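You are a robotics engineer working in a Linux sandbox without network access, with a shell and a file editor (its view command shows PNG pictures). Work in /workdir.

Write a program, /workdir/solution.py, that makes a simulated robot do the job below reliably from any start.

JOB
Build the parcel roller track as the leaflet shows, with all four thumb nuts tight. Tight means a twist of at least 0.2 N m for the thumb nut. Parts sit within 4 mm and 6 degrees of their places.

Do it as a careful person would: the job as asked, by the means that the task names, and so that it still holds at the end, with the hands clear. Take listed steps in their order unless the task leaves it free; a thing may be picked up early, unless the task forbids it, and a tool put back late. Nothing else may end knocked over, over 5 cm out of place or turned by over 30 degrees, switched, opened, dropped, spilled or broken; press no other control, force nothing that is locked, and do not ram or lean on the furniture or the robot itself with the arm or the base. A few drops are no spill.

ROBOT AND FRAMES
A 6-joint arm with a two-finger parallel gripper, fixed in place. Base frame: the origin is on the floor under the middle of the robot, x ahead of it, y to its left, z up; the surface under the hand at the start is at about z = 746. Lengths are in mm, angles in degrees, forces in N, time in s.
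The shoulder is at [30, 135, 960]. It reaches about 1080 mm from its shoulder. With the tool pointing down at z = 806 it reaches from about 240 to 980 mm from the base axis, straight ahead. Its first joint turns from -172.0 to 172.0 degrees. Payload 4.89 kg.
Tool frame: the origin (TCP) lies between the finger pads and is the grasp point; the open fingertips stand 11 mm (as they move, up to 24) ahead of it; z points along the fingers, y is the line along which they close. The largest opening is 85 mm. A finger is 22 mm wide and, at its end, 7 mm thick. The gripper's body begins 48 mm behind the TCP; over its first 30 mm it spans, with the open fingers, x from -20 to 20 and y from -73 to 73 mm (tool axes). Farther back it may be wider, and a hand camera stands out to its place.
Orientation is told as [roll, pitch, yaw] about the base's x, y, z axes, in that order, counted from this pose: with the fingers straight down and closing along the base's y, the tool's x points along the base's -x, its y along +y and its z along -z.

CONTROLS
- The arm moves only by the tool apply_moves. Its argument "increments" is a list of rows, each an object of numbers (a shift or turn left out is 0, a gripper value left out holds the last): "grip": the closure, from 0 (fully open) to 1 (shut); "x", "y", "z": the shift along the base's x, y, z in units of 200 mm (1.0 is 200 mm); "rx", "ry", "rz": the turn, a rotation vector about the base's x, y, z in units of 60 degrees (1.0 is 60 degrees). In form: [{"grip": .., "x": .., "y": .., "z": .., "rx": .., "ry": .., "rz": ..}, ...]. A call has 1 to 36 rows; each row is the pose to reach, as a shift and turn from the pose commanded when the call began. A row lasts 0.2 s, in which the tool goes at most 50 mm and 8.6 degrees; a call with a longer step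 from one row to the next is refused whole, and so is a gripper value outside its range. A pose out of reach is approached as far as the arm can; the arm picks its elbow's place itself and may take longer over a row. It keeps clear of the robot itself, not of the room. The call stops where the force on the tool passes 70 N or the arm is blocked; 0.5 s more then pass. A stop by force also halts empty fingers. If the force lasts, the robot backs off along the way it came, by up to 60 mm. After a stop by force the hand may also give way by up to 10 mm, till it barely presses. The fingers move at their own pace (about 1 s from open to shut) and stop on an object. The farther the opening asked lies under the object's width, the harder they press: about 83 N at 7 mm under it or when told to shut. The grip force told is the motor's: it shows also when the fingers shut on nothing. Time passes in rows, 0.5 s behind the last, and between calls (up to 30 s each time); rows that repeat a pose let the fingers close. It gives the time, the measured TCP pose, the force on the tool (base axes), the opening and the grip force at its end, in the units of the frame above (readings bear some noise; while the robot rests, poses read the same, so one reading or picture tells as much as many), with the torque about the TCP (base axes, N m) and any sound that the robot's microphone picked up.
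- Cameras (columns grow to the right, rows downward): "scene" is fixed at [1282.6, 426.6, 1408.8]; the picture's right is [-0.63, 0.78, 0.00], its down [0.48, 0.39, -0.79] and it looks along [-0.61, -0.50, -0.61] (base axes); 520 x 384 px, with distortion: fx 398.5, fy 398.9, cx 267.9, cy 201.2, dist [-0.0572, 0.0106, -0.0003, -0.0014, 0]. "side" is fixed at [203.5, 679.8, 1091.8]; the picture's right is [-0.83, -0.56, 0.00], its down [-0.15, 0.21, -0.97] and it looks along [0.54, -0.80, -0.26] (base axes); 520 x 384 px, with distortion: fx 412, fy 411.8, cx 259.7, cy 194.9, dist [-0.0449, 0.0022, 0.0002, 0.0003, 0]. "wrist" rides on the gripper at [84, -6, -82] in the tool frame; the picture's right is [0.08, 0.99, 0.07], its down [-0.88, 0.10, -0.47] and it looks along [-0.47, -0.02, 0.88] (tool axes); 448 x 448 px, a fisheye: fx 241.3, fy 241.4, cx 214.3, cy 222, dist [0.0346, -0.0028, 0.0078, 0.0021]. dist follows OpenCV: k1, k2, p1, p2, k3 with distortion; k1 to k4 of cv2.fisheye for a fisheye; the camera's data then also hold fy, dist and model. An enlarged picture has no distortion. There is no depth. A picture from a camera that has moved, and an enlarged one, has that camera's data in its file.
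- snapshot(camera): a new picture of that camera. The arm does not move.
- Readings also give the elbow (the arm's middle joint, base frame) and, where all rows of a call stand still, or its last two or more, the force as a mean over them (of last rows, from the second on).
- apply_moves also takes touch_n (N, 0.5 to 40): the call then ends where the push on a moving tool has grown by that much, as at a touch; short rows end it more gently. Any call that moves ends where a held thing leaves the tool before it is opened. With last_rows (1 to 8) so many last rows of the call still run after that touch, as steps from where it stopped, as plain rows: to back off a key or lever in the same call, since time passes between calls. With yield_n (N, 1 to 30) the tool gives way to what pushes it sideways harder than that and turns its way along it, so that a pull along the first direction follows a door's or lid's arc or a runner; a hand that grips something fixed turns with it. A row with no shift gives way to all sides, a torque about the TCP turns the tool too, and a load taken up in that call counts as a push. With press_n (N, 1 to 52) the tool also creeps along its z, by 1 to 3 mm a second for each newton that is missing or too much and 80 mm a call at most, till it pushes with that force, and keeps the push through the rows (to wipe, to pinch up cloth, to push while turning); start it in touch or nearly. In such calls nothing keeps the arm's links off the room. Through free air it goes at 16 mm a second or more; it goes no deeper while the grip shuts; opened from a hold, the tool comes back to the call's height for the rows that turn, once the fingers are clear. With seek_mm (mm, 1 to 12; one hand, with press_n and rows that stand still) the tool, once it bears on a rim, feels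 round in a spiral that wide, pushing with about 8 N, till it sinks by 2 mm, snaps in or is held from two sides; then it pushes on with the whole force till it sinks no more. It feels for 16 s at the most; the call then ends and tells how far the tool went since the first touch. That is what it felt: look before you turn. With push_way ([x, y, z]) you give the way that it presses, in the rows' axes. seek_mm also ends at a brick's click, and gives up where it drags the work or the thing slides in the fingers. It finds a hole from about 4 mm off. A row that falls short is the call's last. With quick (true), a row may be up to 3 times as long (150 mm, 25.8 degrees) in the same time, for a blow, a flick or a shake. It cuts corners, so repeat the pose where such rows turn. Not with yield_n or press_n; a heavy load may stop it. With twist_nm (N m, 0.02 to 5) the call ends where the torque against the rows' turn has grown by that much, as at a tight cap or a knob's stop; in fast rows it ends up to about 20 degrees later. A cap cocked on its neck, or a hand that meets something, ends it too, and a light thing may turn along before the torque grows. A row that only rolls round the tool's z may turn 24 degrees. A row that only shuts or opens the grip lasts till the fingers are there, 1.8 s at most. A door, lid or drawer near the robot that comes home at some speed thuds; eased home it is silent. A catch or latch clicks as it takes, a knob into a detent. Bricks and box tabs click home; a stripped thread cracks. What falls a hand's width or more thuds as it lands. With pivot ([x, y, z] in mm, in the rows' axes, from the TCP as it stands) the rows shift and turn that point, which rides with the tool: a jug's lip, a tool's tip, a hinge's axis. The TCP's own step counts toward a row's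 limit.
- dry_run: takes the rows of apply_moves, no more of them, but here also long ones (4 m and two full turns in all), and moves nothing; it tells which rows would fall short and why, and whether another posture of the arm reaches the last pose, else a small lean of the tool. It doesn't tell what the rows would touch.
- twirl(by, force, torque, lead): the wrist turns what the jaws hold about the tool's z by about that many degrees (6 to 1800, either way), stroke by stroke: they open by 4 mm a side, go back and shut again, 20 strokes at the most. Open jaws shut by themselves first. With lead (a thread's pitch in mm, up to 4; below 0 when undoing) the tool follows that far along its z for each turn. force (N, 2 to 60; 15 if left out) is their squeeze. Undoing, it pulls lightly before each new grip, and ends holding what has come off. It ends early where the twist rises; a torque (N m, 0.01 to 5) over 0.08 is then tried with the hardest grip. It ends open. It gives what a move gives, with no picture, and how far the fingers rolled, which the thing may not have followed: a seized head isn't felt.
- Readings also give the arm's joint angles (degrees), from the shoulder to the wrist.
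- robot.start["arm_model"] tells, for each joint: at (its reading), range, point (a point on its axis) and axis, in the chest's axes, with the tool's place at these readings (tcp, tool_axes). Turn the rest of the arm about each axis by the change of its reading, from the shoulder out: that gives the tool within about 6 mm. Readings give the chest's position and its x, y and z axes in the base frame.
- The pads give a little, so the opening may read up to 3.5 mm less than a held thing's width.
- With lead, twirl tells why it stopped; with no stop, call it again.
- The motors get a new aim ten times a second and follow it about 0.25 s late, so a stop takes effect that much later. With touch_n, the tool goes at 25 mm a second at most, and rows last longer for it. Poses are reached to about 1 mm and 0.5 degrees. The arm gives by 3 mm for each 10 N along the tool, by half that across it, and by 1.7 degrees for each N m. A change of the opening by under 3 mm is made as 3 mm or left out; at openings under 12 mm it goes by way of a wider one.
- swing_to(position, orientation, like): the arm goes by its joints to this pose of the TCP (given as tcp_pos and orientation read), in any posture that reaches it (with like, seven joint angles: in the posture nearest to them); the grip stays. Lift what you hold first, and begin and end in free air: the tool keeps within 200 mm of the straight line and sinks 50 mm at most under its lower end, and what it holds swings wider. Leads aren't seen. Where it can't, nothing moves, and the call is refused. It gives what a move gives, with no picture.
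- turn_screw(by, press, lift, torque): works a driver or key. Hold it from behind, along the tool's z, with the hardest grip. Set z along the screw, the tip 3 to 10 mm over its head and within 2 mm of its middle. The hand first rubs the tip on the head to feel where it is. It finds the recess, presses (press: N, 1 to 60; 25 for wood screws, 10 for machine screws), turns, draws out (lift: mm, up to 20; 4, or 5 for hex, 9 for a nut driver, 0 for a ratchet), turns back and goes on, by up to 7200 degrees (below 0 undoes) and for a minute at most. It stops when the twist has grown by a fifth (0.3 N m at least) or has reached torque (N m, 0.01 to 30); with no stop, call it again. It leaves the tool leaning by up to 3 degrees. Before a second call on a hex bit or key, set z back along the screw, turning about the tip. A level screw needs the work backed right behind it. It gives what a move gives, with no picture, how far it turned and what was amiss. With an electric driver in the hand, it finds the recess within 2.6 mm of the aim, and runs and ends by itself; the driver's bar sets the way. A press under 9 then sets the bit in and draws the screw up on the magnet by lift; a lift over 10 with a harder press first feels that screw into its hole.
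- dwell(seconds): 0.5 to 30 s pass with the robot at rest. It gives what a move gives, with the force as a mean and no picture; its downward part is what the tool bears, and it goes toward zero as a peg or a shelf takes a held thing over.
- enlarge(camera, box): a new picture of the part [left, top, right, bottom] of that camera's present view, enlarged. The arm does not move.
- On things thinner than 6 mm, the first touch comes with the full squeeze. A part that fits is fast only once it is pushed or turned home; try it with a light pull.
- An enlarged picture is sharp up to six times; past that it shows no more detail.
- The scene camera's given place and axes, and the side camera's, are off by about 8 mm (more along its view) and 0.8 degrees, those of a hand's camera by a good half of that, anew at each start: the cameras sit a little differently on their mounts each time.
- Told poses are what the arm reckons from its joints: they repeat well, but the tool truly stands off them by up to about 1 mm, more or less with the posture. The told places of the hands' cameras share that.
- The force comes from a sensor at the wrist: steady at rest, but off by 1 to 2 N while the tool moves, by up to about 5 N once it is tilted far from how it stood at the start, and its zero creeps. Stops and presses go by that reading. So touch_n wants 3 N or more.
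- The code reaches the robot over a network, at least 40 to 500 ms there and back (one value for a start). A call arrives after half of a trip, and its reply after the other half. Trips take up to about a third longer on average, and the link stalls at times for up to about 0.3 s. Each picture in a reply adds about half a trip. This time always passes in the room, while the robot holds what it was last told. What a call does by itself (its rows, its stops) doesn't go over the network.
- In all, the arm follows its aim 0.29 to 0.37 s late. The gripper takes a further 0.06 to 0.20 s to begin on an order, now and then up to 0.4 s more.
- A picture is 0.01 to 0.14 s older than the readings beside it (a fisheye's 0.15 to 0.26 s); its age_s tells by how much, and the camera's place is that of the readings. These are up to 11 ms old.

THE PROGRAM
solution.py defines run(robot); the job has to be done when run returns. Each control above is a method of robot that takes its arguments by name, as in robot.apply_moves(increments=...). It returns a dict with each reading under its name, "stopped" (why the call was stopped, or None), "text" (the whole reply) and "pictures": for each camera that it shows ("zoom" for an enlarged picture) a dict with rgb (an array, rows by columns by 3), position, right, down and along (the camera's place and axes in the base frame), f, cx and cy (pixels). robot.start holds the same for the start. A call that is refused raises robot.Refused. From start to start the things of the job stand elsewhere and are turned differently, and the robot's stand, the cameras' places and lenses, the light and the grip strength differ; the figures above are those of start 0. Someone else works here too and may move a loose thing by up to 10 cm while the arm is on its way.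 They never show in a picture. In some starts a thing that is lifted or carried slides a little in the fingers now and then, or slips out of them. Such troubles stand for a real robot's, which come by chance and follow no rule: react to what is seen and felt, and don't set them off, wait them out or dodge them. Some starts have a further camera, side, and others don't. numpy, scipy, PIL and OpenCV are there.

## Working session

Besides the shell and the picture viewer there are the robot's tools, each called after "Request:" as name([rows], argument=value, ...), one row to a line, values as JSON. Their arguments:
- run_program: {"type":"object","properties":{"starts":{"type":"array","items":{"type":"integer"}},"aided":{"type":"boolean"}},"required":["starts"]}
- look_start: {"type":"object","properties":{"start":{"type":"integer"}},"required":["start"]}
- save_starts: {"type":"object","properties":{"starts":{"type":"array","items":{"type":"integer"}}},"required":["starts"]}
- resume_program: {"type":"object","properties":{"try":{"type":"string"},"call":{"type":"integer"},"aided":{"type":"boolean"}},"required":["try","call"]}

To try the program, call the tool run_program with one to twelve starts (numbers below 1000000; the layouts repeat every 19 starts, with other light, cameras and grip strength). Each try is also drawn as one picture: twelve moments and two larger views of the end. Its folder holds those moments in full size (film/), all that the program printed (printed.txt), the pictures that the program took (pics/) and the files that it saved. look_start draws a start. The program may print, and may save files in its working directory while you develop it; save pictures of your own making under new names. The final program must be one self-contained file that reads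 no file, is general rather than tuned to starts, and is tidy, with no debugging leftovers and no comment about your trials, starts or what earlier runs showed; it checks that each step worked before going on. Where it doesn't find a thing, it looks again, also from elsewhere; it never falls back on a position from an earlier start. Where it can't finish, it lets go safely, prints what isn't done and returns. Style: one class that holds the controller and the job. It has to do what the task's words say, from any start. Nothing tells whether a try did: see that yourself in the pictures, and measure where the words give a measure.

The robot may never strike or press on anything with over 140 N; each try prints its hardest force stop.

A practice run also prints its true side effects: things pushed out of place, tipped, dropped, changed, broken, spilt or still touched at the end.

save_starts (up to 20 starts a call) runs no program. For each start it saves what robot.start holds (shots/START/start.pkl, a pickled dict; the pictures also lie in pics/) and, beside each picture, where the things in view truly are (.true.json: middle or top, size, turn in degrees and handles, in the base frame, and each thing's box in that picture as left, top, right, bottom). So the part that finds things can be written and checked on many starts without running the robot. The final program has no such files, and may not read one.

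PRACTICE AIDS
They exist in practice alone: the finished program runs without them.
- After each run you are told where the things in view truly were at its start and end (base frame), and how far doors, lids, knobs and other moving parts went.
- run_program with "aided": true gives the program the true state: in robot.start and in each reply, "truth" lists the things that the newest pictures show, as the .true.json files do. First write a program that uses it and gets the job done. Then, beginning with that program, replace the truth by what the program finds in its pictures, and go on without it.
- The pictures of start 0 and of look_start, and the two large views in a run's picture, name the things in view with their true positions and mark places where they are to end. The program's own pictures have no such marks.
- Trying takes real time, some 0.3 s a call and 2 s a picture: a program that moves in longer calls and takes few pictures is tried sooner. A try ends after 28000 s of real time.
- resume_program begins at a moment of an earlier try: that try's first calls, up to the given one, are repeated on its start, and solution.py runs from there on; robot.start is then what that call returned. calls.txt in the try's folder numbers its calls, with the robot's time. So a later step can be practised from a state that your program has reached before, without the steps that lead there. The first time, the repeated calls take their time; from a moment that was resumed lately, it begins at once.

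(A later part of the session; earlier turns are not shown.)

```bash
cd /workdir && cat src/d_job.py | sed -n 420,900p
```

```text
                break
            bite = hold.bite * self.size - 5 * abs(np.sin(np.radians(lean)))
            grasp = (pose(axes=hold.axes) @ pose(np.multiply([offset, 0, hold.level], self.size), turn(lean * Y) @ FINGERS_DOWN)
                     @ pose((bite - tip) * Z))
            picks = [(np.inf, None, None)]
            for at in same_poses(part):
                sunk = floor + 1.2 - carry(at @ grasp, [[-11, 0, tip], [11, 0, tip]])[:, 2].min()
                tool = shifted(at @ grasp, max(sunk, 0) * Z)
                picks.append((self.awkwardness(tool, opening, near_part), tool, np.linalg.inv(at) @ tool))
            pick_cost, tool, grasp = min(picks, key=lambda pick: pick[0])
            for end in (end for place in places for end in same_poses(place) if cost + pick_cost < best.cost):
                total = cost + pick_cost + self.awkwardness(shifted(end @ grasp, hold.proud * Z), opening, near_place)
                if total < best.cost:
                    best = Record(cost=total, hold=hold, opening=opening, tool=tool, grasp=grasp, end=end)
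        return best

    def plan(self, part, place):
        """The best way to bring a part to its place, or else to stand it on edge first."""
        plan = self.plan_with(HOLDS[part.kind], part, [place])
        if plan.cost < np.inf or part.kind not in TURNING_HOLDS:
            return plan
        if part.kind == "end stop":
            between_rollers = np.multiply([(NOTCHES[3] + NOTCHES[4]) / 2, 0, PLATE_TOP + 69], self.size)
            stands = [self.frame.at @ pose(between_rollers, np.column_stack([Z, X, Y]))]
        else:
            middle = [*part.at[:2, 3], outline(part)[:, 2].min() + 13.5 * self.size]
            stands = [pose(middle, turn(yaw * Z) @ ON_SIDE) for yaw in range(0, 360, 30)]
        plan = self.plan_with(TURNING_HOLDS[part.kind], part, [thing(part.kind, at, self.size) for at in stands])
        plan.cost += 100
        return plan

    def reach_for(self, part, tool, opening):
        """Lowers the opened fingers round a part; gives the pose over it from which they came."""
        across = tool[:3, 1]
        up = unit(Z - across[2] * across)
        height = max(self.table + 62 * self.size, outline(part)[:, 2].max()) + 10 - carry(tool, hand_skin(30))[:, 2].min()
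        over = shifted(tool, height / up[2] * up)
        self.travel(over, opening=opening)
        self.settle(over)
        short = self.feel(tool)
        if 2 < short < 6:  # a finger may have to wedge a neighbour aside
            short = self.feel(tool, force=10)
        if short > 2.3:
            self.bumps += list(fingertips(self.tool, opening))
            self.go(over)
            raise Setback(f"the fingers met something beside the {part.kind}")
        return over

    def fetch(self, place):
        """Takes up a part for a place."""
        kind = place.kind
        if self.clues or not any(part.kind == kind for part in self.loose):
            self.search(kind)
        plans = [(self.plan(part, place), part) for part in self.loose if part.kind == kind]
        if not plans:
            raise Setback(f"no {kind} is found")
        # What lies on the frame is in the way, so it goes first.
        plan, part = min(plans, key=lambda each: each[0].cost - 500 * (distance_to(self.frame, outline(each[1])).min() < 15))
        seen_at = part.at[:3, 3]
        if not self.examine(part, plan.tool if plan.cost < np.inf else None):
            self.forget(part)
            self.clues.append(seen_at)
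            self.blanks.append(seen_at)
            raise Setback(f"the {kind} isn't where it was seen")
        plan = self.plan(part, place)
        part.reaches += 1
        if plan.cost == np.inf or part.reaches > 6:
            self.forget(part)
            self.blanks.append(seen_at)
            raise Setback(f"the fingers can't get at the {kind}")
        over = self.reach_for(part, plan.tool, plan.opening)
        self.grip(0)
        width = plan.hold.width * self.size
        if not width - 4 < self.opening < width + 2:
            self.grip(plan.opening)
            self.go(over)
            raise Setback(f"the {kind} isn't between the fingers")
        self.forget(part)
        if kind == "spacer" and abs(part.at[2, 2]) > 0.9:
            self.bumps.append(part.at[:3, 3])  # the peg on which it stood
        self.held = Record(kind=kind, at=np.linalg.inv(plan.grasp), width=width, plan=plan)
        self.go(over, speed=100)

    # ------------------------------------------------------------ setting a part in

    def sight_held(self):
        """Measures how the part sits in the fingers, where it may have slid."""
        part, axes = self.in_hand(), self.tool[:3, :3]
        views = [self.zoom_on(part)]
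        part = best_of(fit(moved(part, shifted(part.at, aside * axes[:, 1])), views, (2, 0.4, 0.7, 0.2, 0.7, 0.3),
                           (2, 1, 0.6, 0.4), axes=axes) for aside in (0, -1, 1))
        if part.match < 0.85:
            guesses = [self.tool @ pose([x, 0, 18 + z], turn(tilt * Y)) @ pose(-18 * Z) @ self.held.at
                       for x, z, tilt in product((-9, 0, 9), (-5, 0, 5), (-16, -8, 0, 8, 16))]
            slid = best_fit(part, guesses, views, (6, 0.5, 6, 0.2, 8, 0.3), (), axes)
            if slid.match > part.match + 0.14:
                part = slid
        if part.match < 0.5:
            raise Setback(f"the {part.kind} sits askew in the fingers")
        self.held.at = np.linalg.inv(self.tool) @ part.at

    def let_go(self):
        """Opens the fingers and draws them up; gives the part as it was left."""
        part, plan, self.held = self.in_hand(), self.held.plan, None
        self.grip(plan.opening)
        self.go(shifted(self.aim, 60 * Z), speed=120)
        return part

    def set_down(self, tool):
        """Lowers the held part onto what lies under it with the tool about at a pose, and leaves it there."""
        self.travel(tool)
        self.feel(shifted(tool, -10 * Z), force=4)
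        self.loose.append(self.let_go())

    def insert(self, step):
        """Brings the held part into its place, but doesn't let go."""
        hold, end = self.held.plan.hold, np.linalg.inv(self.frame.at) @ self.held.plan.end
        depth = hold.depth * self.size

        def over(height):
            return shifted(self.frame.at @ end @ np.linalg.inv(self.held.at), height * Z)

        if step[0] == "guide rail":  # it is turned on the robot's side, clear of the leaflet behind the frame
            middle = self.frame.at[:3, 3]
            self.travel(pose(middle - 50 * unit(middle * [1, 1, 0]), over(0)[:3, :3]))
        for _ in range(5):
            self.travel(over(depth + 28))
            self.sight_held()
            if not self.sight_frame(self.place_of(step).at[:3, 3]):
                continue
            self.go(over(depth + 28), over(depth + 3))
            self.settle(over(depth + 3))
            if self.feel(over(depth - 5), speed=8, force=4) < 1.5:
                self.feel(over(hold.proud - 2))
            bottom, before = over(hold.proud + max(2.5, (depth - hold.proud) / 4))[2, 3], np.inf
            while bottom < self.tool[2, 3] < before - 2:  # it bears on a rim, and the last search got it deeper
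                before = self.tool[2, 3]
                self.send([self.aim] * 2, press_n=6, seek_mm=3, push_way=[0, 0, -1])
            if self.tool[2, 3] <= bottom:
                return
            self.go(shifted(self.aim, (over(depth + 10) - self.aim)[2, 3] * Z), speed=80)
        raise Setback(f"the {step[0]} doesn't go into its place")

    def is_seated(self, step, proud=0.0):
        """Whether the pictures show a part in its place, or up to proud over it. One that is elsewhere counts as loose again."""
        self.sight_frame(self.place_of(step).at[:3, 3], step)
        place, play = self.place_of(step), HOLDS[step[0]].play

        def is_near(part):
            rise = min(part.at[2, 3] - place.at[2, 3], proud)
            return distance_to(place, outline(part) - rise * Z).max() < 3.3 and rise > -7

        views = [self.zoom_on(place)]
        part = best_of(fit(moved(place, place.at @ pose([x, 0, rise])), views, (2, 2, 0.3, 0.2, 0.2, 1), (2, 1.5, 1, 0.6),
                           self.around(place)) for x, rise in product(range(-play, play + 1, 2), {0, proud / 2, proud}))
        match = part.match if is_near(part) and has_its_colour(part, views) else 0
        if match > CONVINCING[place.kind]:
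            return True
        part = moved(place, shifted(place.at, proud * Z))
        if not self.examine(part):
            return match > CONVINCING[place.kind] - 0.1
        if not is_near(part) and self.wanted(part.kind) > 0:
            self.loose.append(part)
        return is_near(part)

    def look_over(self, step, proud=0.0):
        """Goes to see whether a part is in its place."""
        self.look_from(self.place_of(step).at[:3, 3], 240, heading(self.frame.at[:3, 3]), -15, opening=WIDEST)
        return self.is_seated(step, proud)

    # ------------------------------------------------------------ tightening a nut

    def roll_to(self, wrist, rate=23.5, **options):
        """Rolls the hand round its own axis to an angle of the last joint; tells whether it got so far."""
        angle = wrist - self.reply["joint angles"][-1]
        calls = int(abs(angle) / 170) + 1
        for _ in range(calls):
            start, angles = self.aim, np.linspace(0, angle / calls, int(abs(angle) / calls / rate) + 2)[1:]
            if not self.send([start @ pose(axes=turn(each * Z)) for each in angles], **options):
                self.aim = start @ pose(axes=turn(heading(start[:3, :3].T @ self.tool[:3, 0]) * Z))
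                return False
        return True

    def turn_home(self):
        """Turns a gripped nut on in small steps; tells whether it got tight. Single readings of the twist are rough."""
        twists = [0.0] * 3
        while min(twists[-3:]) < TIGHT and len(twists) < 13:
            self.send([self.aim @ pose(axes=turn(4 * Z))])
            twists.append(self.reply["wrist_torque"][2])
        return np.median(twists[-5:]) >= TIGHT

    def tighten(self, step):
        """Screws down the nut that sits on a stud, stroke by stroke."""
        hold = HOLDS["thumb nut"]
        width = hold.width * self.size
        opening = width + 2 * hold.gap
        self.sight_frame(self.place_of(step).at[:3, 3], step)
        nut = self.place_of(step)
        tool = pose(nut.at[:3, 3] + (fingertip(width) - hold.bite * self.size) * Z, tool_axes(heading(nut.at[:3, 3])))
        over = self.reach_for(nut, tool, opening)
        snug = tight = False
        for stroke in range(15):
            self.roll_to(-WRIST_END)
            self.grip(0 if snug or stroke > 9 else width - 4)  # a hard grip shakes the frame, so it is the last resort
            gripped = width - 3 < self.opening < width + 2
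            if gripped:
                self.move(shifted(self.aim, -1.5 * Z), rest=0)  # a light push, which follows the thread
                snug = not self.roll_to(WRIST_END - 55, 16, twist_nm=0.12)
                tight = snug and self.turn_home()
            self.grip(opening)
            if tight or not gripped:
                break
            self.move(pose(tool[:3, 3], self.aim[:3, :3]), rest=0)
        self.go(pose(over[:3, 3] + 40 * Z, self.aim[:3, :3]), speed=120)
        self.roll_to(0)
        if not tight:
            raise Setback("the thumb nut doesn't get tight")

    # ------------------------------------------------------------ the whole job

    def put_in(self, step):
        self.fetch(self.place_of(step))
        plan = self.held.plan
        if plan.hold is not HOLDS[step[0]]:
            self.set_down(plan.end @ plan.grasp)
            raise Setback(f"the {step[0]} had to be stood on edge")
        self.begun.add(step)
        self.insert(step)
        self.let_go()
        if not self.is_seated(step, plan.hold.proud):
            self.clues.append(self.place_of(step).at[:3, 3])
            raise Setback(f"the {step[0]} isn't in its place")

    def carry_out(self, step):
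        """One try at a step of the leaflet. An earlier one may have left the part in its place."""
        if self.held:
            self.set_down(self.held.plan.tool)
        if step not in self.begun or not self.look_over(step, HOLDS[step[0]].proud):
            self.put_in(step)
        if step[0] == "thumb nut":
            self.tighten(step)
            if not self.is_seated(step):
                raise Setback("the thumb nut isn't down on the rail")
        self.mark([*self.done, step])

    def persist(self, tries, action, *arguments):
        """Begins an action again after each setback; tells whether it came to its end."""
        deadline = self.reply["t"] + PATIENCE
        for _ in range(tries):
            try:
                action(*arguments)
                return True
            except Setback as trouble:
                print(f"Setback: {trouble}.")
            if self.reply["t"] > deadline:
                break
        return False

    def mark(self, done):
        self.done, self.clues = done, []
        kind = "railed frame" if sum(step[0] == "guide rail" for step in done) == 2 else "frame"
        self.frame = thing(kind, self.frame.at, self.size, frame_solids(done))
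        self.loose = [part for part in self.loose if distance_to(self.frame, part.at[:3, 3]) > 0]

    def withdraw(self):
        if self.held:
            self.set_down(self.held.plan.tool)
        self.travel(self.home)

    def build(self):
        if self.persist(2, self.find_frame):
            self.persist(2, self.find_leaflet)
            # What the rails will shut in is gone over a second time before they are put on.
            rails = [step[0] for step in self.steps].index("guide rail")
            for step in self.steps[:rails] + self.steps:
                self.mark([other for other in self.done if other != step])
                if not self.persist(20, self.carry_out, step):
                    break
        self.persist(3, self.withdraw)
        left = [step[0] for step in self.steps if step not in self.done]
        print("Not done: " + ", ".join(f"{left.count(kind)} x {kind}" for kind in dict.fromkeys(left)) + "." if left
              else "The roller track is built, with all four thumb nuts tight.")


def run(robot):
    TrackBuilder(robot).build()
```

```bash
cd /workdir && cat src/b_find.py src/c_arm.py
```

```text
# ---------------------------------------------------------------- finding things

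UPRIGHT, ON_SIDE = np.eye(3), turn(90 * X)
# How a thing can rest: its axes, its origin's height, the height of its clearest edges over the
# origin, and the turn about the vertical after which it looks the same (0: any turn).
RESTS = {
    "frame": [(UPRIGHT, 0, 7, 180)],
    "railed frame": [(UPRIGHT, 0, 66, 180)],
    "steel roller": [(UPRIGHT, 14, 0, 180)],
    "brake roller": [(UPRIGHT, 14, 0, 180)],
    "end stop": [(UPRIGHT, 35, 35, 180), (ON_SIDE, 3, 3, 180)],
    "spacer": [(UPRIGHT, 24, 24, 0), (ON_SIDE, 9, 0, 180)],
    "guide rail": [(UPRIGHT, 5, 5, 180)],
    "thumb nut": [(UPRIGHT, 8, 8, 0), (ON_SIDE, 13.5, 0, 180)],
}
# The bounds of each part's colour under any light: logarithms of red over green, red over blue, and green.
TINTS = {
    "steel roller": ((-0.3, -0.55, 4.1), (0.28, 0.55, 9)),
    "brake roller": ((0.28, 0.55, 3.5), (9, 9, 9)),
    "end stop": ((0.45, 0.4, 0), (9, 9, 9)),
    "spacer": ((-0.45, -0.8, 3.6), (0.35, 1, 9)),  # it mirrors what it stands on
    "guide rail": ((-0.1, 0.5, 4), (0.45, 9, 9)),
    "thumb nut": ((-0.25, -0.45, 0), (0.25, 0.45, 4.9)),
}
# The share of a part's edges that close views have to show before it counts as being there.
CONVINCING = {"steel roller": 0.55, "brake roller": 0.55, "end stop": 0.55, "spacer": 0.68, "guide rail": 0.6, "thumb nut": 0.7}


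def spot(views, model, rest, middle, half, count):
    """The likeliest places of a thing like model that rests on the level plane through middle, best first."""
    kind, size = model.kind, model.size
    axes, height, level, period = rest
    rows = edges_of(kind, axes.T @ (2000 * Z))
    rows = rows[~hidden_by(thing(kind, np.eye(4), 1.0, model.solids), rows[:, :3], axes.T @ (2000 * Z))]
    rows = rows[np.abs(rows[:, :3] @ axes[2] - level) < 15]
    rows = rows[np.unique(np.linspace(0, len(rows) - 1, 72).astype(int))]
    points, along, out = (rows[:, k:k + 3] @ axes[:2].T for k in (0, 3, 6))
    normals = along[:, ::-1] * [1, -1]
    normals[(normals * out).sum(1) < 0] *= -1
    facing, looks = np.arctan2(normals[:, 1], normals[:, 0]), rows[:, 9].astype(int)
    radius = np.linalg.norm(points, axis=1).max() * size
    grain = max(0.8, radius / 45)
    colours, valid, places = plan_of(views, middle + (height + level) * size * Z, half, grain / 2)
    colours, valid, places = logs(cv2.GaussianBlur(colours, (0, 0), 1.0))[::2, ::2], valid[::2, ::2], places[::2, ::2]
    valid = cv2.erode(valid.astype(np.uint8), np.ones((7, 7), np.uint8))
    down, right = np.gradient(colours, axis=(0, 1))
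    pad, n = int(radius / grain) + 2, len(colours)

    @lru_cache(maxsize=None)
    def response(look, sector):
        c, s = np.float32([np.cos(sector * np.pi / 12), np.sin(sector * np.pi / 12)])
        power = strength(c * right + s * down, look) - np.abs(strength(c * down - s * right, look))
        power = np.maximum(power - 0.004, 0) * valid
        power = (power / (power + 0.025)).astype(np.float32)
        return np.pad(0.7 * cv2.dilate(power, np.ones((3, 3), np.uint8)) + 0.3 * power, pad)

    best, best_yaw = np.zeros((n, n), np.float32), np.zeros((n, n))
    for yaw in np.arange(0, max(period, 1), np.degrees(2.2 * grain / radius)):
        offsets = np.round(points @ turn(yaw * Z)[:2, :2].T * size / grain).astype(int) + pad
        sectors = np.round((facing + np.radians(yaw)) * 12 / np.pi).astype(int) % np.where(looks == ANY, 12, 24)
        score = np.zeros((n, n), np.float32)
        for (i, j), look, sector in zip(offsets, looks, sectors):
            score += response(look, sector)[j:j + n, i:i + n]
        best_yaw[score > best] = yaw
        best = np.maximum(best, score)
    found = []
    for _ in range(count):
        j, i = np.unravel_index(best.argmax(), best.shape)
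        if best[j, i] < 0.22 * len(points):
            break
        found.append(thing(kind, pose(places[j, i] - level * size * Z, turn(best_yaw[j, i] * Z) @ axes), size, model.solids))
        found[-1].score = best[j, i] / len(points)
        cv2.circle(best, (int(i), int(j)), 12, 0, -1)
    return found


def has_its_colour(item, views):
    colours = []
    for view in views:
        pixels = project(view, core(item))
        colours += list(colours_at(view, pixels[None])[0][in_picture(view, pixels)])
    if not colours:
        return False
    red, green, blue = np.median(logs(np.array(colours)), 0)
    low, high = TINTS[item.kind]
    return all(a < value < b for a, value, b in zip(low, (red - green, red - blue, green), high))


def squared(at, limit):
    """A pose set square to the vertical if it is so within limit; else None."""
    k = np.abs(at[2, :3]).argmax()
    error = np.degrees(np.cross(at[:3, k] * np.sign(at[2, k]), Z))
    return pose(at[:3, 3], turn(error) @ at[:3, :3]) if np.linalg.norm(error) < limit else None


def moved(item, at):
    return thing(item.kind, at, item.size, item.solids)


def best_of(tries):
    return max(tries, key=lambda each: each.match)


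def best_fit(item, guesses, views, slack, others, axes=np.eye(3)):
    """A thing in the pose that fits the views best, starting from each of several guesses."""
    tries = [fit(moved(item, at), views, slack, (6, 4, 2.5, 1.5), others, axes) for at in guesses]
    tries = sorted(tries, key=lambda each: -each.match)[:3]
    return best_of(fit(each, views, slack, (2, 1, 0.6, 0.4), others, axes) for each in tries)


def pin_down(part, views, others):
    """Gives a part its exact pose from close views from several sides, however it lies."""
    guesses = [part.at]
    if part.kind == "thumb nut":
        guesses.append(part.at @ pose(5 * Z, turn(180 * X)))
    best = best_fit(part, guesses, views, (5, 5, 5, 2, 2, 5), others)
    if best.match < 0.7:
        aside = [pose(part.at[:3, 3] + [x, y, 0], turn(yaw * Z) @ part.at[:3, :3]) for x, y, yaw in product((-8, 0, 8), repeat=3)]
        best = best_of([best, best_fit(part, aside, views, (5, 5, 5, 2, 2, 5), others)])
    # Edges that lie close together can be taken for one another, which a small jolt puts right.
    for k, jolt in enumerate(np.random.default_rng(0).normal(0, 2.5, (24, 2, 3))):
        if k == 8 and best.match < 0.7:
            sight = unit(eye_of(views[-1])[:3, 3] - part.at[:3, 3])
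            length = part.at[:3, np.argmax(part.solids[0][1])]
            across = unit(np.cross(Z, length)) if abs(length[2]) < 0.9 else part.at[:3, 2]
            askew = [pose(at[:3, 3] + nearer * sight, turn(tilt * across) @ at[:3, :3]) for at, nearer, tilt
                     in product(guesses, (-12, 0, 12, 24), (-24, -16, -8, 0, 8, 16, 24))]
            best = best_of([best, best_fit(part, askew, views, (8, 8, 8, 10, 10, 10), others)])
        if best.match < 0.85:
            at, tilt = (part.at if k < 4 else best.at), (0.05 if k < 8 else 4)
            at = at @ pose(jolt[0], turn(jolt[1] * tilt / 4 * min(1, 50 / radius_of(part))))
            best = best_of([best, fit(moved(part, at), views, (5, 5, 5, tilt, tilt, 4), (3, 2, 1.5, 1, 0.6, 0.4), others)])
    square = squared(best.at, 1 if part.kind == "guide rail" else 3)
    if square is not None:
        best = fit(moved(part, square), views, (5, 5, 5, 0.01, 0.01, 5), (1, 0.6, 0.4), others)
    part.at, part.match = best.at, best.match


def shared_points(views):
    """Where the small marks lie that show in both of two views."""
    sift, rays, marks = cv2.SIFT_create(contrastThreshold=0.015), [], []
    for view in views:
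        keys, looks = sift.detectAndCompute(cv2.normalize(view.rgb.mean(2), None, 0, 255, cv2.NORM_MINMAX, cv2.CV_8U), None)
        if len(keys) < 2:
            return np.zeros((0, 3))
        rays.append(unit(np.array([[*(key.pt - view.centre), view.f] for key in keys])) @ eye_of(view)[:3, :3].T)
        marks.append(looks)
    pairs = cv2.BFMatcher(crossCheck=True).match(*marks)
    a, b = rays[0][[pair.queryIdx for pair in pairs]], rays[1][[pair.trainIdx for pair in pairs]]
    eye, baseline = eye_of(views[0])[:3, 3], eye_of(views[1])[:3, 3] - eye_of(views[0])[:3, 3]
    across = np.cross(a, b)
    points = eye + a * ((np.cross(baseline, b) * across).sum(1) / ((across ** 2).sum(1) + 1e-12))[:, None]
    return points[np.abs(unit(across) @ baseline) < 3]


def leaflet_among(points, table):
    """The leaflet, an A3 board that leans back by 30 degrees, as a block with its stand; None if no such face is there."""
    points = points[np.abs(points[:, 2] - table - 140) < 115]
    most, leaflet = 15, None
    for yaw in range(-60, 61, 2) if len(points) else ():
        axes = turn(yaw * Z) @ turn(30 * Y)
        depth, aside, _ = ((points - table * Z) @ axes).T
        on_face = max(np.abs(depth - depth[:, None]) < 6, key=sum)
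        if on_face.sum() > most:
            most, (right, left) = on_face.sum(), np.percentile(aside[on_face], (2, 98))
            foot = turn(yaw * Z) @ [depth[on_face].mean() / axes[2, 2], (right + left) / 2, table]
            leaflet = thing("leaflet", pose(foot, axes), 1.0, [((100, 0, 155), (100, 230, 155), None)])
    return leaflet


# ---------------------------------------------------------------- arm and hand

WIDEST = 85.0
FINGERS_DOWN = np.diag([-1.0, 1.0, -1.0])
CAMERA_HOUSING = ((88, 0, -102), (24, 26, 17), None)


def tool_axes(yaw, pitch=0.0, roll=0.0):
    return Rotation.from_euler("xyz", [roll, pitch, yaw], degrees=True).as_matrix() @ FINGERS_DOWN


def fingertip(opening):
    """How far the fingertips stand ahead of the TCP."""
    return 24.3 - 57.2 + np.sqrt(57.2 ** 2 - (opening / 2 - 5.8) ** 2)


def fingertips(tool, opening):
    return carry(tool, [[0, side * (opening / 2 + 3.5), fingertip(opening)] for side in (-1, 1)])


def hand(at, opening):
    """The gripper as a thing."""
    tip, gap = fingertip(opening), opening / 2
    solids = [((0, 0, -63), (20, 73, 15), None), ((0, 0, -190), (48, 48, 112), 2)]
    # The pad, the knuckle behind it and the links: half width, thickness and reach toward the tip.
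    for (half, thickness, end), side in product(((11, 7, tip), (7.5, 11, tip - 7.5), (7.5, 13.3, tip - 11.5),
                                                 (19.5, 16, tip - 38), (19.5, 32, tip - 43)), (-1, 1)):
        solids.append(((0, side * (gap + thickness / 2), (end - 48) / 2), (half, thickness / 2, (end + 48) / 2), None))
    return thing("hand", at, 1.0, solids)


@lru_cache(maxsize=None)
def hand_skin(opening):
    return skin((*hand(np.eye(4), opening).solids, CAMERA_HOUSING))


def arm_pose(model, joints):
    """The tool's pose in the chest's frame at these joint angles, and its Jacobian (per degree)."""
    chain, points, axes = np.eye(4), [], []
    for angle, point, axis in zip(joints - model["at"], np.array(model["point"]), np.array(model["axis"])):
        points.append(carry(chain, point))
        axes.append(chain[:3, :3] @ axis)
        spin = turn(angle * axis)
        chain = chain @ pose(point - spin @ point, spin)
    tool = chain @ pose(model["tcp"], np.array(model["tool_axes"]).T)
    return tool, np.vstack([np.radians(np.cross(axes, tool[:3, 3] - np.array(points))).T, np.array(axes).T])


def arm_joints(model, goal):
    """Joint angles, elbow up, for a pose in the chest's frame; None where it is out of reach."""
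    joints = np.array(model["at"], float)
    joints[0] += heading(goal[:3, 3]) - heading(model["tcp"])
    tool, _ = arm_pose(model, joints)
    joints[-1] += heading(tool[:3, :3].T @ goal[:3, 0])
    for _ in range(30):
        tool, jacobian = arm_pose(model, joints)
        miss = np.r_[goal[:3, 3] - tool[:3, 3], turn_vector(goal[:3, :3] @ tool[:3, :3].T)]
        if np.abs(miss).max() < 0.2:
            joints[-1] = wrapped(joints[-1])
            return joints
        step = jacobian.T @ np.linalg.solve(jacobian @ jacobian.T + 0.02 * np.eye(6), miss)
        joints += step * min(1, 20 / np.abs(step).max())
    return None
```

```bash
cd /workdir && cat src/a_vision.py
```

```text
"""Builds the parcel roller track: rollers, end stop, spacers, guide rails and thumb nuts.

All things are found with the hand camera, by fitting the edges of their known shapes to enlarged
pictures. The kit's size, the table's height and the camera's seat are measured on the track frame.
Lengths are in mm, angles in degrees and poses are 4 x 4 matrices in the base frame.
"""
from functools import lru_cache
from itertools import product
from types import SimpleNamespace as Record

import cv2
import numpy as np
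from scipy.spatial.transform import Rotation

X, Y, Z = np.eye(3)

# The kit at its nominal size. The frame's origin is under its middle, with x toward the end stop.
NOTCHES = [-165.0 + 42 * k for k in range(8)]
STOP_SLOT = 168.0
STUDS = [(u, v) for v in (-80.0, 80.0) for u in (-115.0, 115.0)]
PLATE_TOP, WALL_TOP, STUD_TOP = 8.0, 46.0, 79.2
CUTS = [(u, 4.5, 30.0) for u in NOTCHES] + [(STOP_SLOT, 3.6, 14.0)]  # middle, half width, floor
TEETH = list(zip([-190.0] + [u + w for u, w, _ in CUTS], [u - w for u, w, _ in CUTS] + [190.0]))

# Each solid is (middle, half sizes, axis round which it is a cylinder or None for a box).
ROLLER = [((0, 0, 0), (53.5, 14, 14), 0), ((0, 0, 0), (57, 11.5, 11.5), 0), ((0, 0, 0), (69, 4, 4), 0)]
SOLIDS = {
    "steel roller": ROLLER,
    "brake roller": ROLLER,
    "end stop": [((0, 0, 0), (69, 3, 35), None)],
    "spacer": [((0, 0, 0), (9, 9, 24), 2)],
    "guide rail": [((0, 0, 0), (150, 17, 5), None)],
    "thumb nut": [((0, 0, 2.5), (13.75, 13.75, 5.5), 2), ((0, 0, -5.5), (8, 8, 2.5), 2)],
    "frame": [((0, 0, 5.5), (189.8, 97.8, 2), None)]
    + [((-13, v, 19), (177, 3, 11), None) for v in (-62, 62)]
    + [(((a + b) / 2, v, 27), ((b - a) / 2 - 1, 3, 19), None) for a, b in TEETH for v in (-62, 62)]
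    + [((u, v, 42), (3, 3, 36), 2) for u, v in STUDS],
}

# How the logarithms of red, green and blue change across an edge, going out of a face of that look.
ANY, DARK, BLUE, YELLOW, RED = range(5)
STEPS = np.array([[0, 0, 0], [1 / 3] * 3, [1, 0, -1], [-0.5, -0.5, 1], [-1, 1, 0]], np.float32)


# ---------------------------------------------------------------- poses

def unit(v):
    return v / (np.linalg.norm(v, axis=-1, keepdims=True) + 1e-12)


def turn(vector):
    """The matrix of a rotation vector in degrees."""
    return Rotation.from_rotvec(vector, degrees=True).as_matrix()


def turn_vector(matrix):
    return Rotation.from_matrix(matrix).as_rotvec(degrees=True)


def pose(place=(0, 0, 0), axes=None):
    result = np.eye(4)
    result[:3, 3] = place
    if axes is not None:
        result[:3, :3] = axes
    return result


def shifted(at, shift):
    return pose(at[:3, 3] + shift, at[:3, :3])


def carry(at, points):
    """Points given in the frame of a pose, in the frame that the pose is given in."""
    return np.asarray(points, float) @ at[:3, :3].T + at[:3, 3]


def within(at, points):
    """The reverse of carry."""
    return (np.asarray(points, float) - at[:3, 3]) @ at[:3, :3]


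def heading(v):
    return float(np.degrees(np.arctan2(v[1], v[0])))


def angle_between(a, b):
    return float(np.degrees(np.arccos(np.clip(unit(a) @ unit(b), -1, 1))))


def wrapped(angle):
    return (angle + 180) % 360 - 180


# ---------------------------------------------------------------- shapes

def thing(kind, at, size, solids=None):
    return Record(kind=kind, at=at, size=size, solids=solids or SOLIDS[kind], match=0.0, reaches=0)


def frame_solids(steps):
    """The solids of the frame with the parts of some steps built in."""
    solids = list(SOLIDS["frame"])
    for kind, place, yaw in steps:
        order = (1, 0, 2) if yaw else (0, 1, 2)
        solids += [(tuple(np.add(place, middle)), tuple(half[k] for k in order), None if axis is None else order[axis])
                   for middle, half, axis in SOLIDS[kind]]
    return solids


def distance_to(item, points):
    """How far points lie outside a thing (below 0: inside)."""
    local = within(item.at, points) / item.size
    least = np.full(local.shape[:-1], np.inf)
    for middle, half, axis in item.solids:
        over = np.abs(local - middle) - half
        if axis is not None:
            across = np.linalg.norm(np.delete(local - middle, axis, -1), axis=-1)
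            over = np.stack([over[..., axis], across - half[axis - 1]], -1)
        least = np.minimum(least, np.linalg.norm(np.maximum(over, 0), axis=-1) + np.minimum(over.max(-1), 0))
    return least * item.size


@lru_cache(maxsize=None)
def skin(solids):
    """Points spread over the surface of solids."""
    points = []
    for middle, half, axis in solids:
        ticks = [np.linspace(-1, 1, int(np.clip(h / 2.5 + 2, 3, 9))) for h in half]
        grid = np.array(list(product(*ticks)))
        grid = grid[np.abs(grid).max(1) == 1]
        if axis is not None:
            across = np.arange(3) != axis
            grid[:, across] /= np.maximum(np.linalg.norm(grid[:, across], axis=1, keepdims=True), 1)
        points.append(grid * half + middle)
    return np.vstack(points)


def outline(item):
    return carry(item.at, skin(tuple(item.solids)) * item.size)


def core(item):
    """Points well inside a part."""
    return carry(item.at, np.array(list(product((-0.5, 0, 0.5), repeat=3))) * item.solids[0][1] * item.size)


def radius_of(item):
    return np.linalg.norm(outline(item) - item.at[:3, 3], axis=1).max()


def hidden_by(item, points, eye):
    """Which points a thing hides from the eye."""
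    local = within(item.at, points) / item.size
    ray = within(item.at, eye) / item.size - local + 1e-9
    hidden = np.zeros(len(local), bool)
    for middle, half, axis in item.solids:
        start, half = local - middle, np.array(half) - 0.3
        a, b = (-half - start) / ray, (half - start) / ray
        enter, leave = np.minimum(a, b).max(1), np.maximum(a, b).min(1)
        if axis is not None:
            s, r = np.delete(start, axis, 1), np.delete(ray, axis, 1)
            rr = (r * r).sum(1)
            nearest = -(s * r).sum(1) / rr
            spread = np.sqrt(np.maximum(nearest ** 2 - ((s * s).sum(1) - half[axis - 1] ** 2) / rr, 0))
            enter, leave = np.maximum(enter, nearest - spread), np.minimum(leave, nearest + spread)
        hidden |= np.maximum(enter, 0) < np.minimum(leave, 1)
    return hidden


def line_edge(a, b, out, look, step):
    """Samples of a straight edge; each row holds point, tangent, outward direction and look."""
    a, b = np.asarray(a, float), np.asarray(b, float)
    n = max(1, round(np.linalg.norm(b - a) / step))
    points = a + np.outer((np.arange(n) + 0.5) / n, b - a)
    return np.hstack([points, np.tile([*unit(b - a), *out, look], (n, 1))])


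def ring_edge(middle, axis, radius, look, n, eye=None, rounding=0.0):
    """Samples of the rim of a face that looks along axis; given the eye, only its part in the outline."""
    angles = np.arange(n) * 2 * np.pi / n
    out = np.outer(np.cos(angles), Y) + np.outer(np.sin(angles), np.cross(axis, Y))
    points = middle + radius * out
    rows = np.column_stack([points, np.cross(axis, out), out, np.full(n, look)])
    if eye is None:
        return rows
    outside, above = ((eye - points) * out).sum(1), (eye - points) @ axis
    rows[:, 6:9] = unit(np.abs(above)[:, None] * out + np.outer(np.abs(outside), axis))
    rows[:, :3] += rounding * (rows[:, 6:9] - out - axis)
    return rows[(outside > 0) != (above > 0)]


def flank_edges(a, b, radius, eye, look, step):
    """The two lines in the outline of a cylinder from a to b."""
    axis = unit(b - a)
    toward = eye - a - (eye - a) @ axis * axis
    if np.linalg.norm(toward) < 1.5 * radius:
        return []
    near = radius / np.linalg.norm(toward)
    outs = [near * unit(toward) + side * np.sqrt(1 - near ** 2) * np.cross(axis, unit(toward)) for side in (-1, 1)]
    return [line_edge(a + radius * out, b + radius * out, out, look, step) for out in outs]


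def box_edges(middle, half, eye, look, step, creases=True):
    """The edges of a box. The short ones get their share of samples too, as they alone fix it lengthwise."""
    rows = []
    for (i, j, k), si, sj in product(((0, 1, 2), (1, 2, 0), (2, 0, 1)), (-1, 1), (-1, 1)):
        a, b, along = si * np.eye(3)[i], sj * np.eye(3)[j], np.eye(3)[k] * (half[k] - 1)
        centre = np.asarray(middle) + a * half[i] + b * half[j]
        facing = int((eye - centre) @ a > 0) + int((eye - centre) @ b > 0)
        if facing == 1 or facing == 2 and creases:
            rows.append(line_edge(centre - along, centre + along, a + b, look if facing == 1 else ANY,
                                  min(step, (half[k] - 1) / (6 if creases else 2))))
    return rows


def stud_edges(top, eye):
    return flank_edges(top - 11.5 * Z, top - 1.5 * Z, 3.0, eye, ANY, 1) + [ring_edge(top, Z, 2.0, ANY, 20)]


@lru_cache(maxsize=1)
def wall_edges():
    rows = []
    for (a, b), v in product(TEETH, (-62, 62)):
        rows += [line_edge((a + 4, v + s, WALL_TOP), (b - 4, v + s, WALL_TOP), s * Y, ANY, 6) for s in (-3, 3)]
    for (u, half, _), v, side in product(CUTS, (-62, 62), (-1, 1)):
        lip = u + side * (half + 2)
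        rows.append(line_edge((lip, v - 2.4, WALL_TOP), (lip, v + 2.4, WALL_TOP), X, ANY, 1.6))
    return rows


def edges_of(kind, eye):
    """The edges that a thing shows to an eye, both in the thing's own frame."""
    if kind == "frame":
        rows = box_edges(*SOLIDS[kind][0][:2], eye, BLUE, 5, creases=False) + wall_edges()
        for u, v in STUDS:
            rows += stud_edges(np.array([u, v, STUD_TOP]), eye)
    elif kind == "railed frame":
        rows = [edges_of("frame", eye), *box_edges((STOP_SLOT, 0, 49), (3, 69, 35), eye, RED, 5)]
        for v in (-80, 80):
            rows += box_edges((0, v, 61), (150, 17, 5), eye, YELLOW, 4)
    elif kind == "end stop":
        rows = box_edges(*SOLIDS[kind][0][:2], eye, RED, 7)
    elif kind == "guide rail":
        up = Z * np.sign(eye[2])
        rows = box_edges(*SOLIDS[kind][0][:2], eye, YELLOW, 6)
        rows += [ring_edge(u * X + 5 * up, up, 4.0, DARK, 20) for u in (-115, 115)]
    elif kind == "spacer":
        up = Z if eye[2] > 0 else -Z
        rows = flank_edges(-23 * Z, 23 * Z, 9.0, eye, ANY, 3)
        rows += [ring_edge(24 * up, up, 9.0, ANY, 40), ring_edge(24 * up, up, 3.5, DARK, 20),
                 ring_edge(-24 * up, -up, 9.0, ANY, 24, eye)]
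    elif kind == "thumb nut":
        rows = flank_edges(-2 * Z, 7 * Z, 13.75, eye, ANY, 3)
        if eye[2] > 0:
            rows += [ring_edge(8 * Z, Z, 13.75, ANY, 48), ring_edge(8 * Z, Z, 3.2, DARK, 24),
                     ring_edge(-3 * Z, -Z, 13.75, ANY, 24, eye)]
        else:
            rows += [ring_edge(-3 * Z, -Z, 13.75, ANY, 48), ring_edge(-8 * Z, -Z, 3.2, DARK, 24),
                     ring_edge(-8 * Z, -Z, 8.0, ANY, 24), ring_edge(8 * Z, Z, 13.75, ANY, 24, eye)]
    else:
        rows = flank_edges(-53 * X, 53 * X, 14.0, eye, ANY, 5)
        for end in (-X, X):
            rows += flank_edges(59 * end, 68 * end, 4.0, eye, ANY, 2)
            rows += [ring_edge(55 * end, end, 14.0, ANY, 32, eye, 1.5), ring_edge(57 * end, end, 11.5, ANY, 40, eye),
                     ring_edge(68.8 * end, end, 4.0, ANY, 12, eye, 0.6)]
            if eye @ end > 55:
                rows.append(ring_edge(55 * end, end, 11.5, ANY, 32))
    return np.vstack(rows)


# ---------------------------------------------------------------- pictures

def camera_pose(picture):
    axes = np.column_stack([picture["right"], picture["down"], picture["along"]])
    return pose(picture["position"], Rotation.from_matrix(axes).as_matrix())


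def view_of(picture, seat, gripper):
    """An enlarged picture made ready for measuring. seat.error corrects the camera's told pose."""
    rgb = cv2.GaussianBlur(np.asarray(picture["rgb"], np.float32), (0, 0), 0.8)
    return Record(rgb=rgb, told=camera_pose(picture), seat=seat, gripper=gripper,
                  f=picture["f"], centre=np.array([picture["cx"], picture["cy"]]))


def eye_of(view):
    return view.told @ view.seat.error


def project(view, points):
    local = within(eye_of(view), points)
    return view.centre + view.f * local[..., :2] / np.maximum(local[..., 2:], 1.0)


def in_picture(view, pixels, margin=2):
    return ((pixels >= margin) & (pixels < np.array(view.rgb.shape[1::-1]) - 1 - margin)).all(-1)


def colours_at(view, pixels):
    return cv2.remap(view.rgb, pixels.astype(np.float32), None, cv2.INTER_LINEAR, borderMode=cv2.BORDER_REPLICATE)


def logs(rgb):
    return np.log(rgb + 8)


def strength(change, looks):
    """How well changes of log colour suit edges of the given looks."""
    return np.where(looks == ANY, np.sqrt((change ** 2).mean(-1)), (change * STEPS[looks]).sum(-1))


def visible_edges(item, view, others):
    """The samples of a thing's edges that a view shows: points, pixels, outward normals and looks."""
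    eye = eye_of(view)[:3, 3]
    rows = edges_of(item.kind, within(item.at, eye) / item.size)
    points = carry(item.at, rows[:, :3] * item.size)
    keep = in_picture(view, project(view, points), 4)
    for other in [item, *others, view.gripper]:
        if keep.any():
            keep[keep] = ~hidden_by(other, points[keep], eye)
    rows, points = rows[keep], points[keep]
    pixels = project(view, points)
    along, out = (project(view, points + 0.1 * rows[:, k:k + 3] @ item.at[:3, :3].T) - pixels for k in (3, 6))
    normals = unit(along[:, ::-1] * [1, -1])
    normals[(normals * out).sum(1) < 0] *= -1
    return points, pixels, normals, rows[:, 9].astype(int)


def find_edges(view, pixels, normals, looks, reach):
    """How many pixels along its normal each sample's edge lies (nan: none within reach)."""
    n = int(min(reach.max(), 60)) + 4
    steps = np.arange(-n, n + 1)
    across = pixels[:, None] + steps[:, None] * normals[:, None]
    along = (normals[:, ::-1] * [1, -1])[:, None]
    profile = np.mean([colours_at(view, across + k * along) for k in (-1.2, 0, 1.2)], 0)
    power = strength(np.gradient(logs(profile), axis=1), looks[:, None])
    peak = (power >= np.roll(power, 1, 1)) & (power > np.roll(power, -1, 1)) & (power > 0.014)
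    worth = np.sqrt(np.clip(power, 0, 0.12)) * np.exp(-(steps / reach[:, None]) ** 2)
    worth *= peak & (np.abs(steps) <= np.minimum(reach[:, None] + 0.5, n - 4))
    best, each = np.clip(worth.argmax(1), 3, 2 * n - 3), np.arange(len(pixels))
    # The logarithm pulls an edge to its dark side, so its exact place is taken from the plain colours.
    slope = np.linalg.norm(np.gradient(profile, axis=1), axis=2)
    best += np.argmax([slope[each, best + k] for k in (-1, 0, 1)], 0) - 1
    a, b, c = (slope[each, best + k] for k in (-1, 0, 1))
    exact = steps[best] + np.clip(0.5 * (c - a) / np.maximum(2 * b - a - c, 1e-6), -0.5, 0.5)
    return np.where(worth.max(1) > 0, exact, np.nan)


def edge_misses(item, view, others, reach):
    """For each visible sample: its point, the normal of the plane of sight that holds the edge
    found for it, its distance from that plane and the size of a pixel there."""
    points, pixels, normals, looks = visible_edges(item, view, others)
    if not len(points):
        return points, points, np.zeros(0), np.zeros(0)
    eye = eye_of(view)
    planes = np.column_stack([normals, -(normals * (pixels - view.centre)).sum(1) / view.f])
    grain = within(eye, points)[:, 2] / view.f / np.linalg.norm(planes, axis=1)
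    offsets = find_edges(view, pixels, normals, looks, np.maximum(reach / grain, 2.0))
    return points, unit(planes) @ eye[:3, :3].T, -offsets * grain, grain


def fit(item, views, slack, reaches=(3, 1.5, 0.8, 0.5), others=(), axes=np.eye(3), calibrate=False):
    """Moves a thing till its edges lie on those in the views; item.match tells the share that do.

    slack is how far it is expected to be off: three shifts and three turns about axes. With
    calibrate, its size and the camera's seat are fitted too.
    """
    seat = views[0].seat
    prior = 1 / np.array([*slack[:3], *np.radians(slack[3:]), 0.05, 5, 5, 5, 0.01, 0.01, 0.01])[:13 if calibrate else 6]
    gone = np.zeros(len(prior))
    if calibrate:
        gone[7:] = [*seat.error[:3, 3], *np.radians(turn_vector(seat.error[:3, :3]))]
    for reach in reaches:
        rows, misses, grains = [], [], []
        for view in views:
            points, planes, miss, grain = edge_misses(item, view, others, reach)
            arm, eye = points - item.at[:3, 3], eye_of(view)
            rows.append(np.column_stack([
                planes @ axes, np.cross(arm, planes) @ axes, (planes * arm).sum(1),
                -planes @ eye[:3, :3], np.cross(planes, points - eye[:3, 3]) @ eye[:3, :3]])[:, :len(prior)])
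            misses.append(miss)
            grains.append(grain)
        rows, miss, grain = np.vstack(rows), np.concatenate(misses), np.concatenate(grains)
        found = np.isfinite(miss)
        if found.sum() < 10:
            item.match = 0.0
            return item
        rows, miss, noise = rows[found], miss[found], np.hypot(0.4 * grain[found], 0.12)
        step = np.zeros(len(prior))
        for width in (1, 0.6, 0.35, 0.2):
            weight = 0.25 / noise ** 2 / (1 + ((miss + rows @ step) / np.maximum(width * reach, noise)) ** 2) ** 2
            step = -np.linalg.solve(rows.T * weight @ rows + np.diag(prior ** 2),
                                    rows.T * weight @ miss + prior ** 2 * gone)
        gone += step
        item.at = pose(item.at[:3, 3] + axes @ step[:3], turn(np.degrees(axes @ step[3:6])) @ item.at[:3, :3])
        if calibrate:
            item.size *= 1 + step[6]
            seat.error = seat.error @ pose(step[7:10], turn(np.degrees(step[10:])))
        item.match = (np.abs(miss + rows @ step) < 2.5 * noise).sum() / max(len(found), 40 * len(views))
    return item


def plan_of(views, middle, half, grain, axes=np.eye(3)):
    """The views laid on a square of the plane through middle: colours, where they hold, and the points."""
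    ticks = np.arange(-half, half, grain)
    points = middle + ticks[None, :, None] * axes[:, 0] + ticks[:, None, None] * axes[:, 1]
    total, weights = np.zeros(points.shape, np.float32), np.zeros(points.shape[:2], np.float32)
    for view in views:
        pixels = project(view, points)
        weight = np.clip(np.minimum(pixels, np.array(view.rgb.shape[1::-1]) - 1 - pixels).min(-1), 0, 30)
        total += colours_at(view, pixels) * weight[..., None]
        weights += weight
    return total / np.maximum(weights, 1e-6)[..., None], weights > 0, points
```

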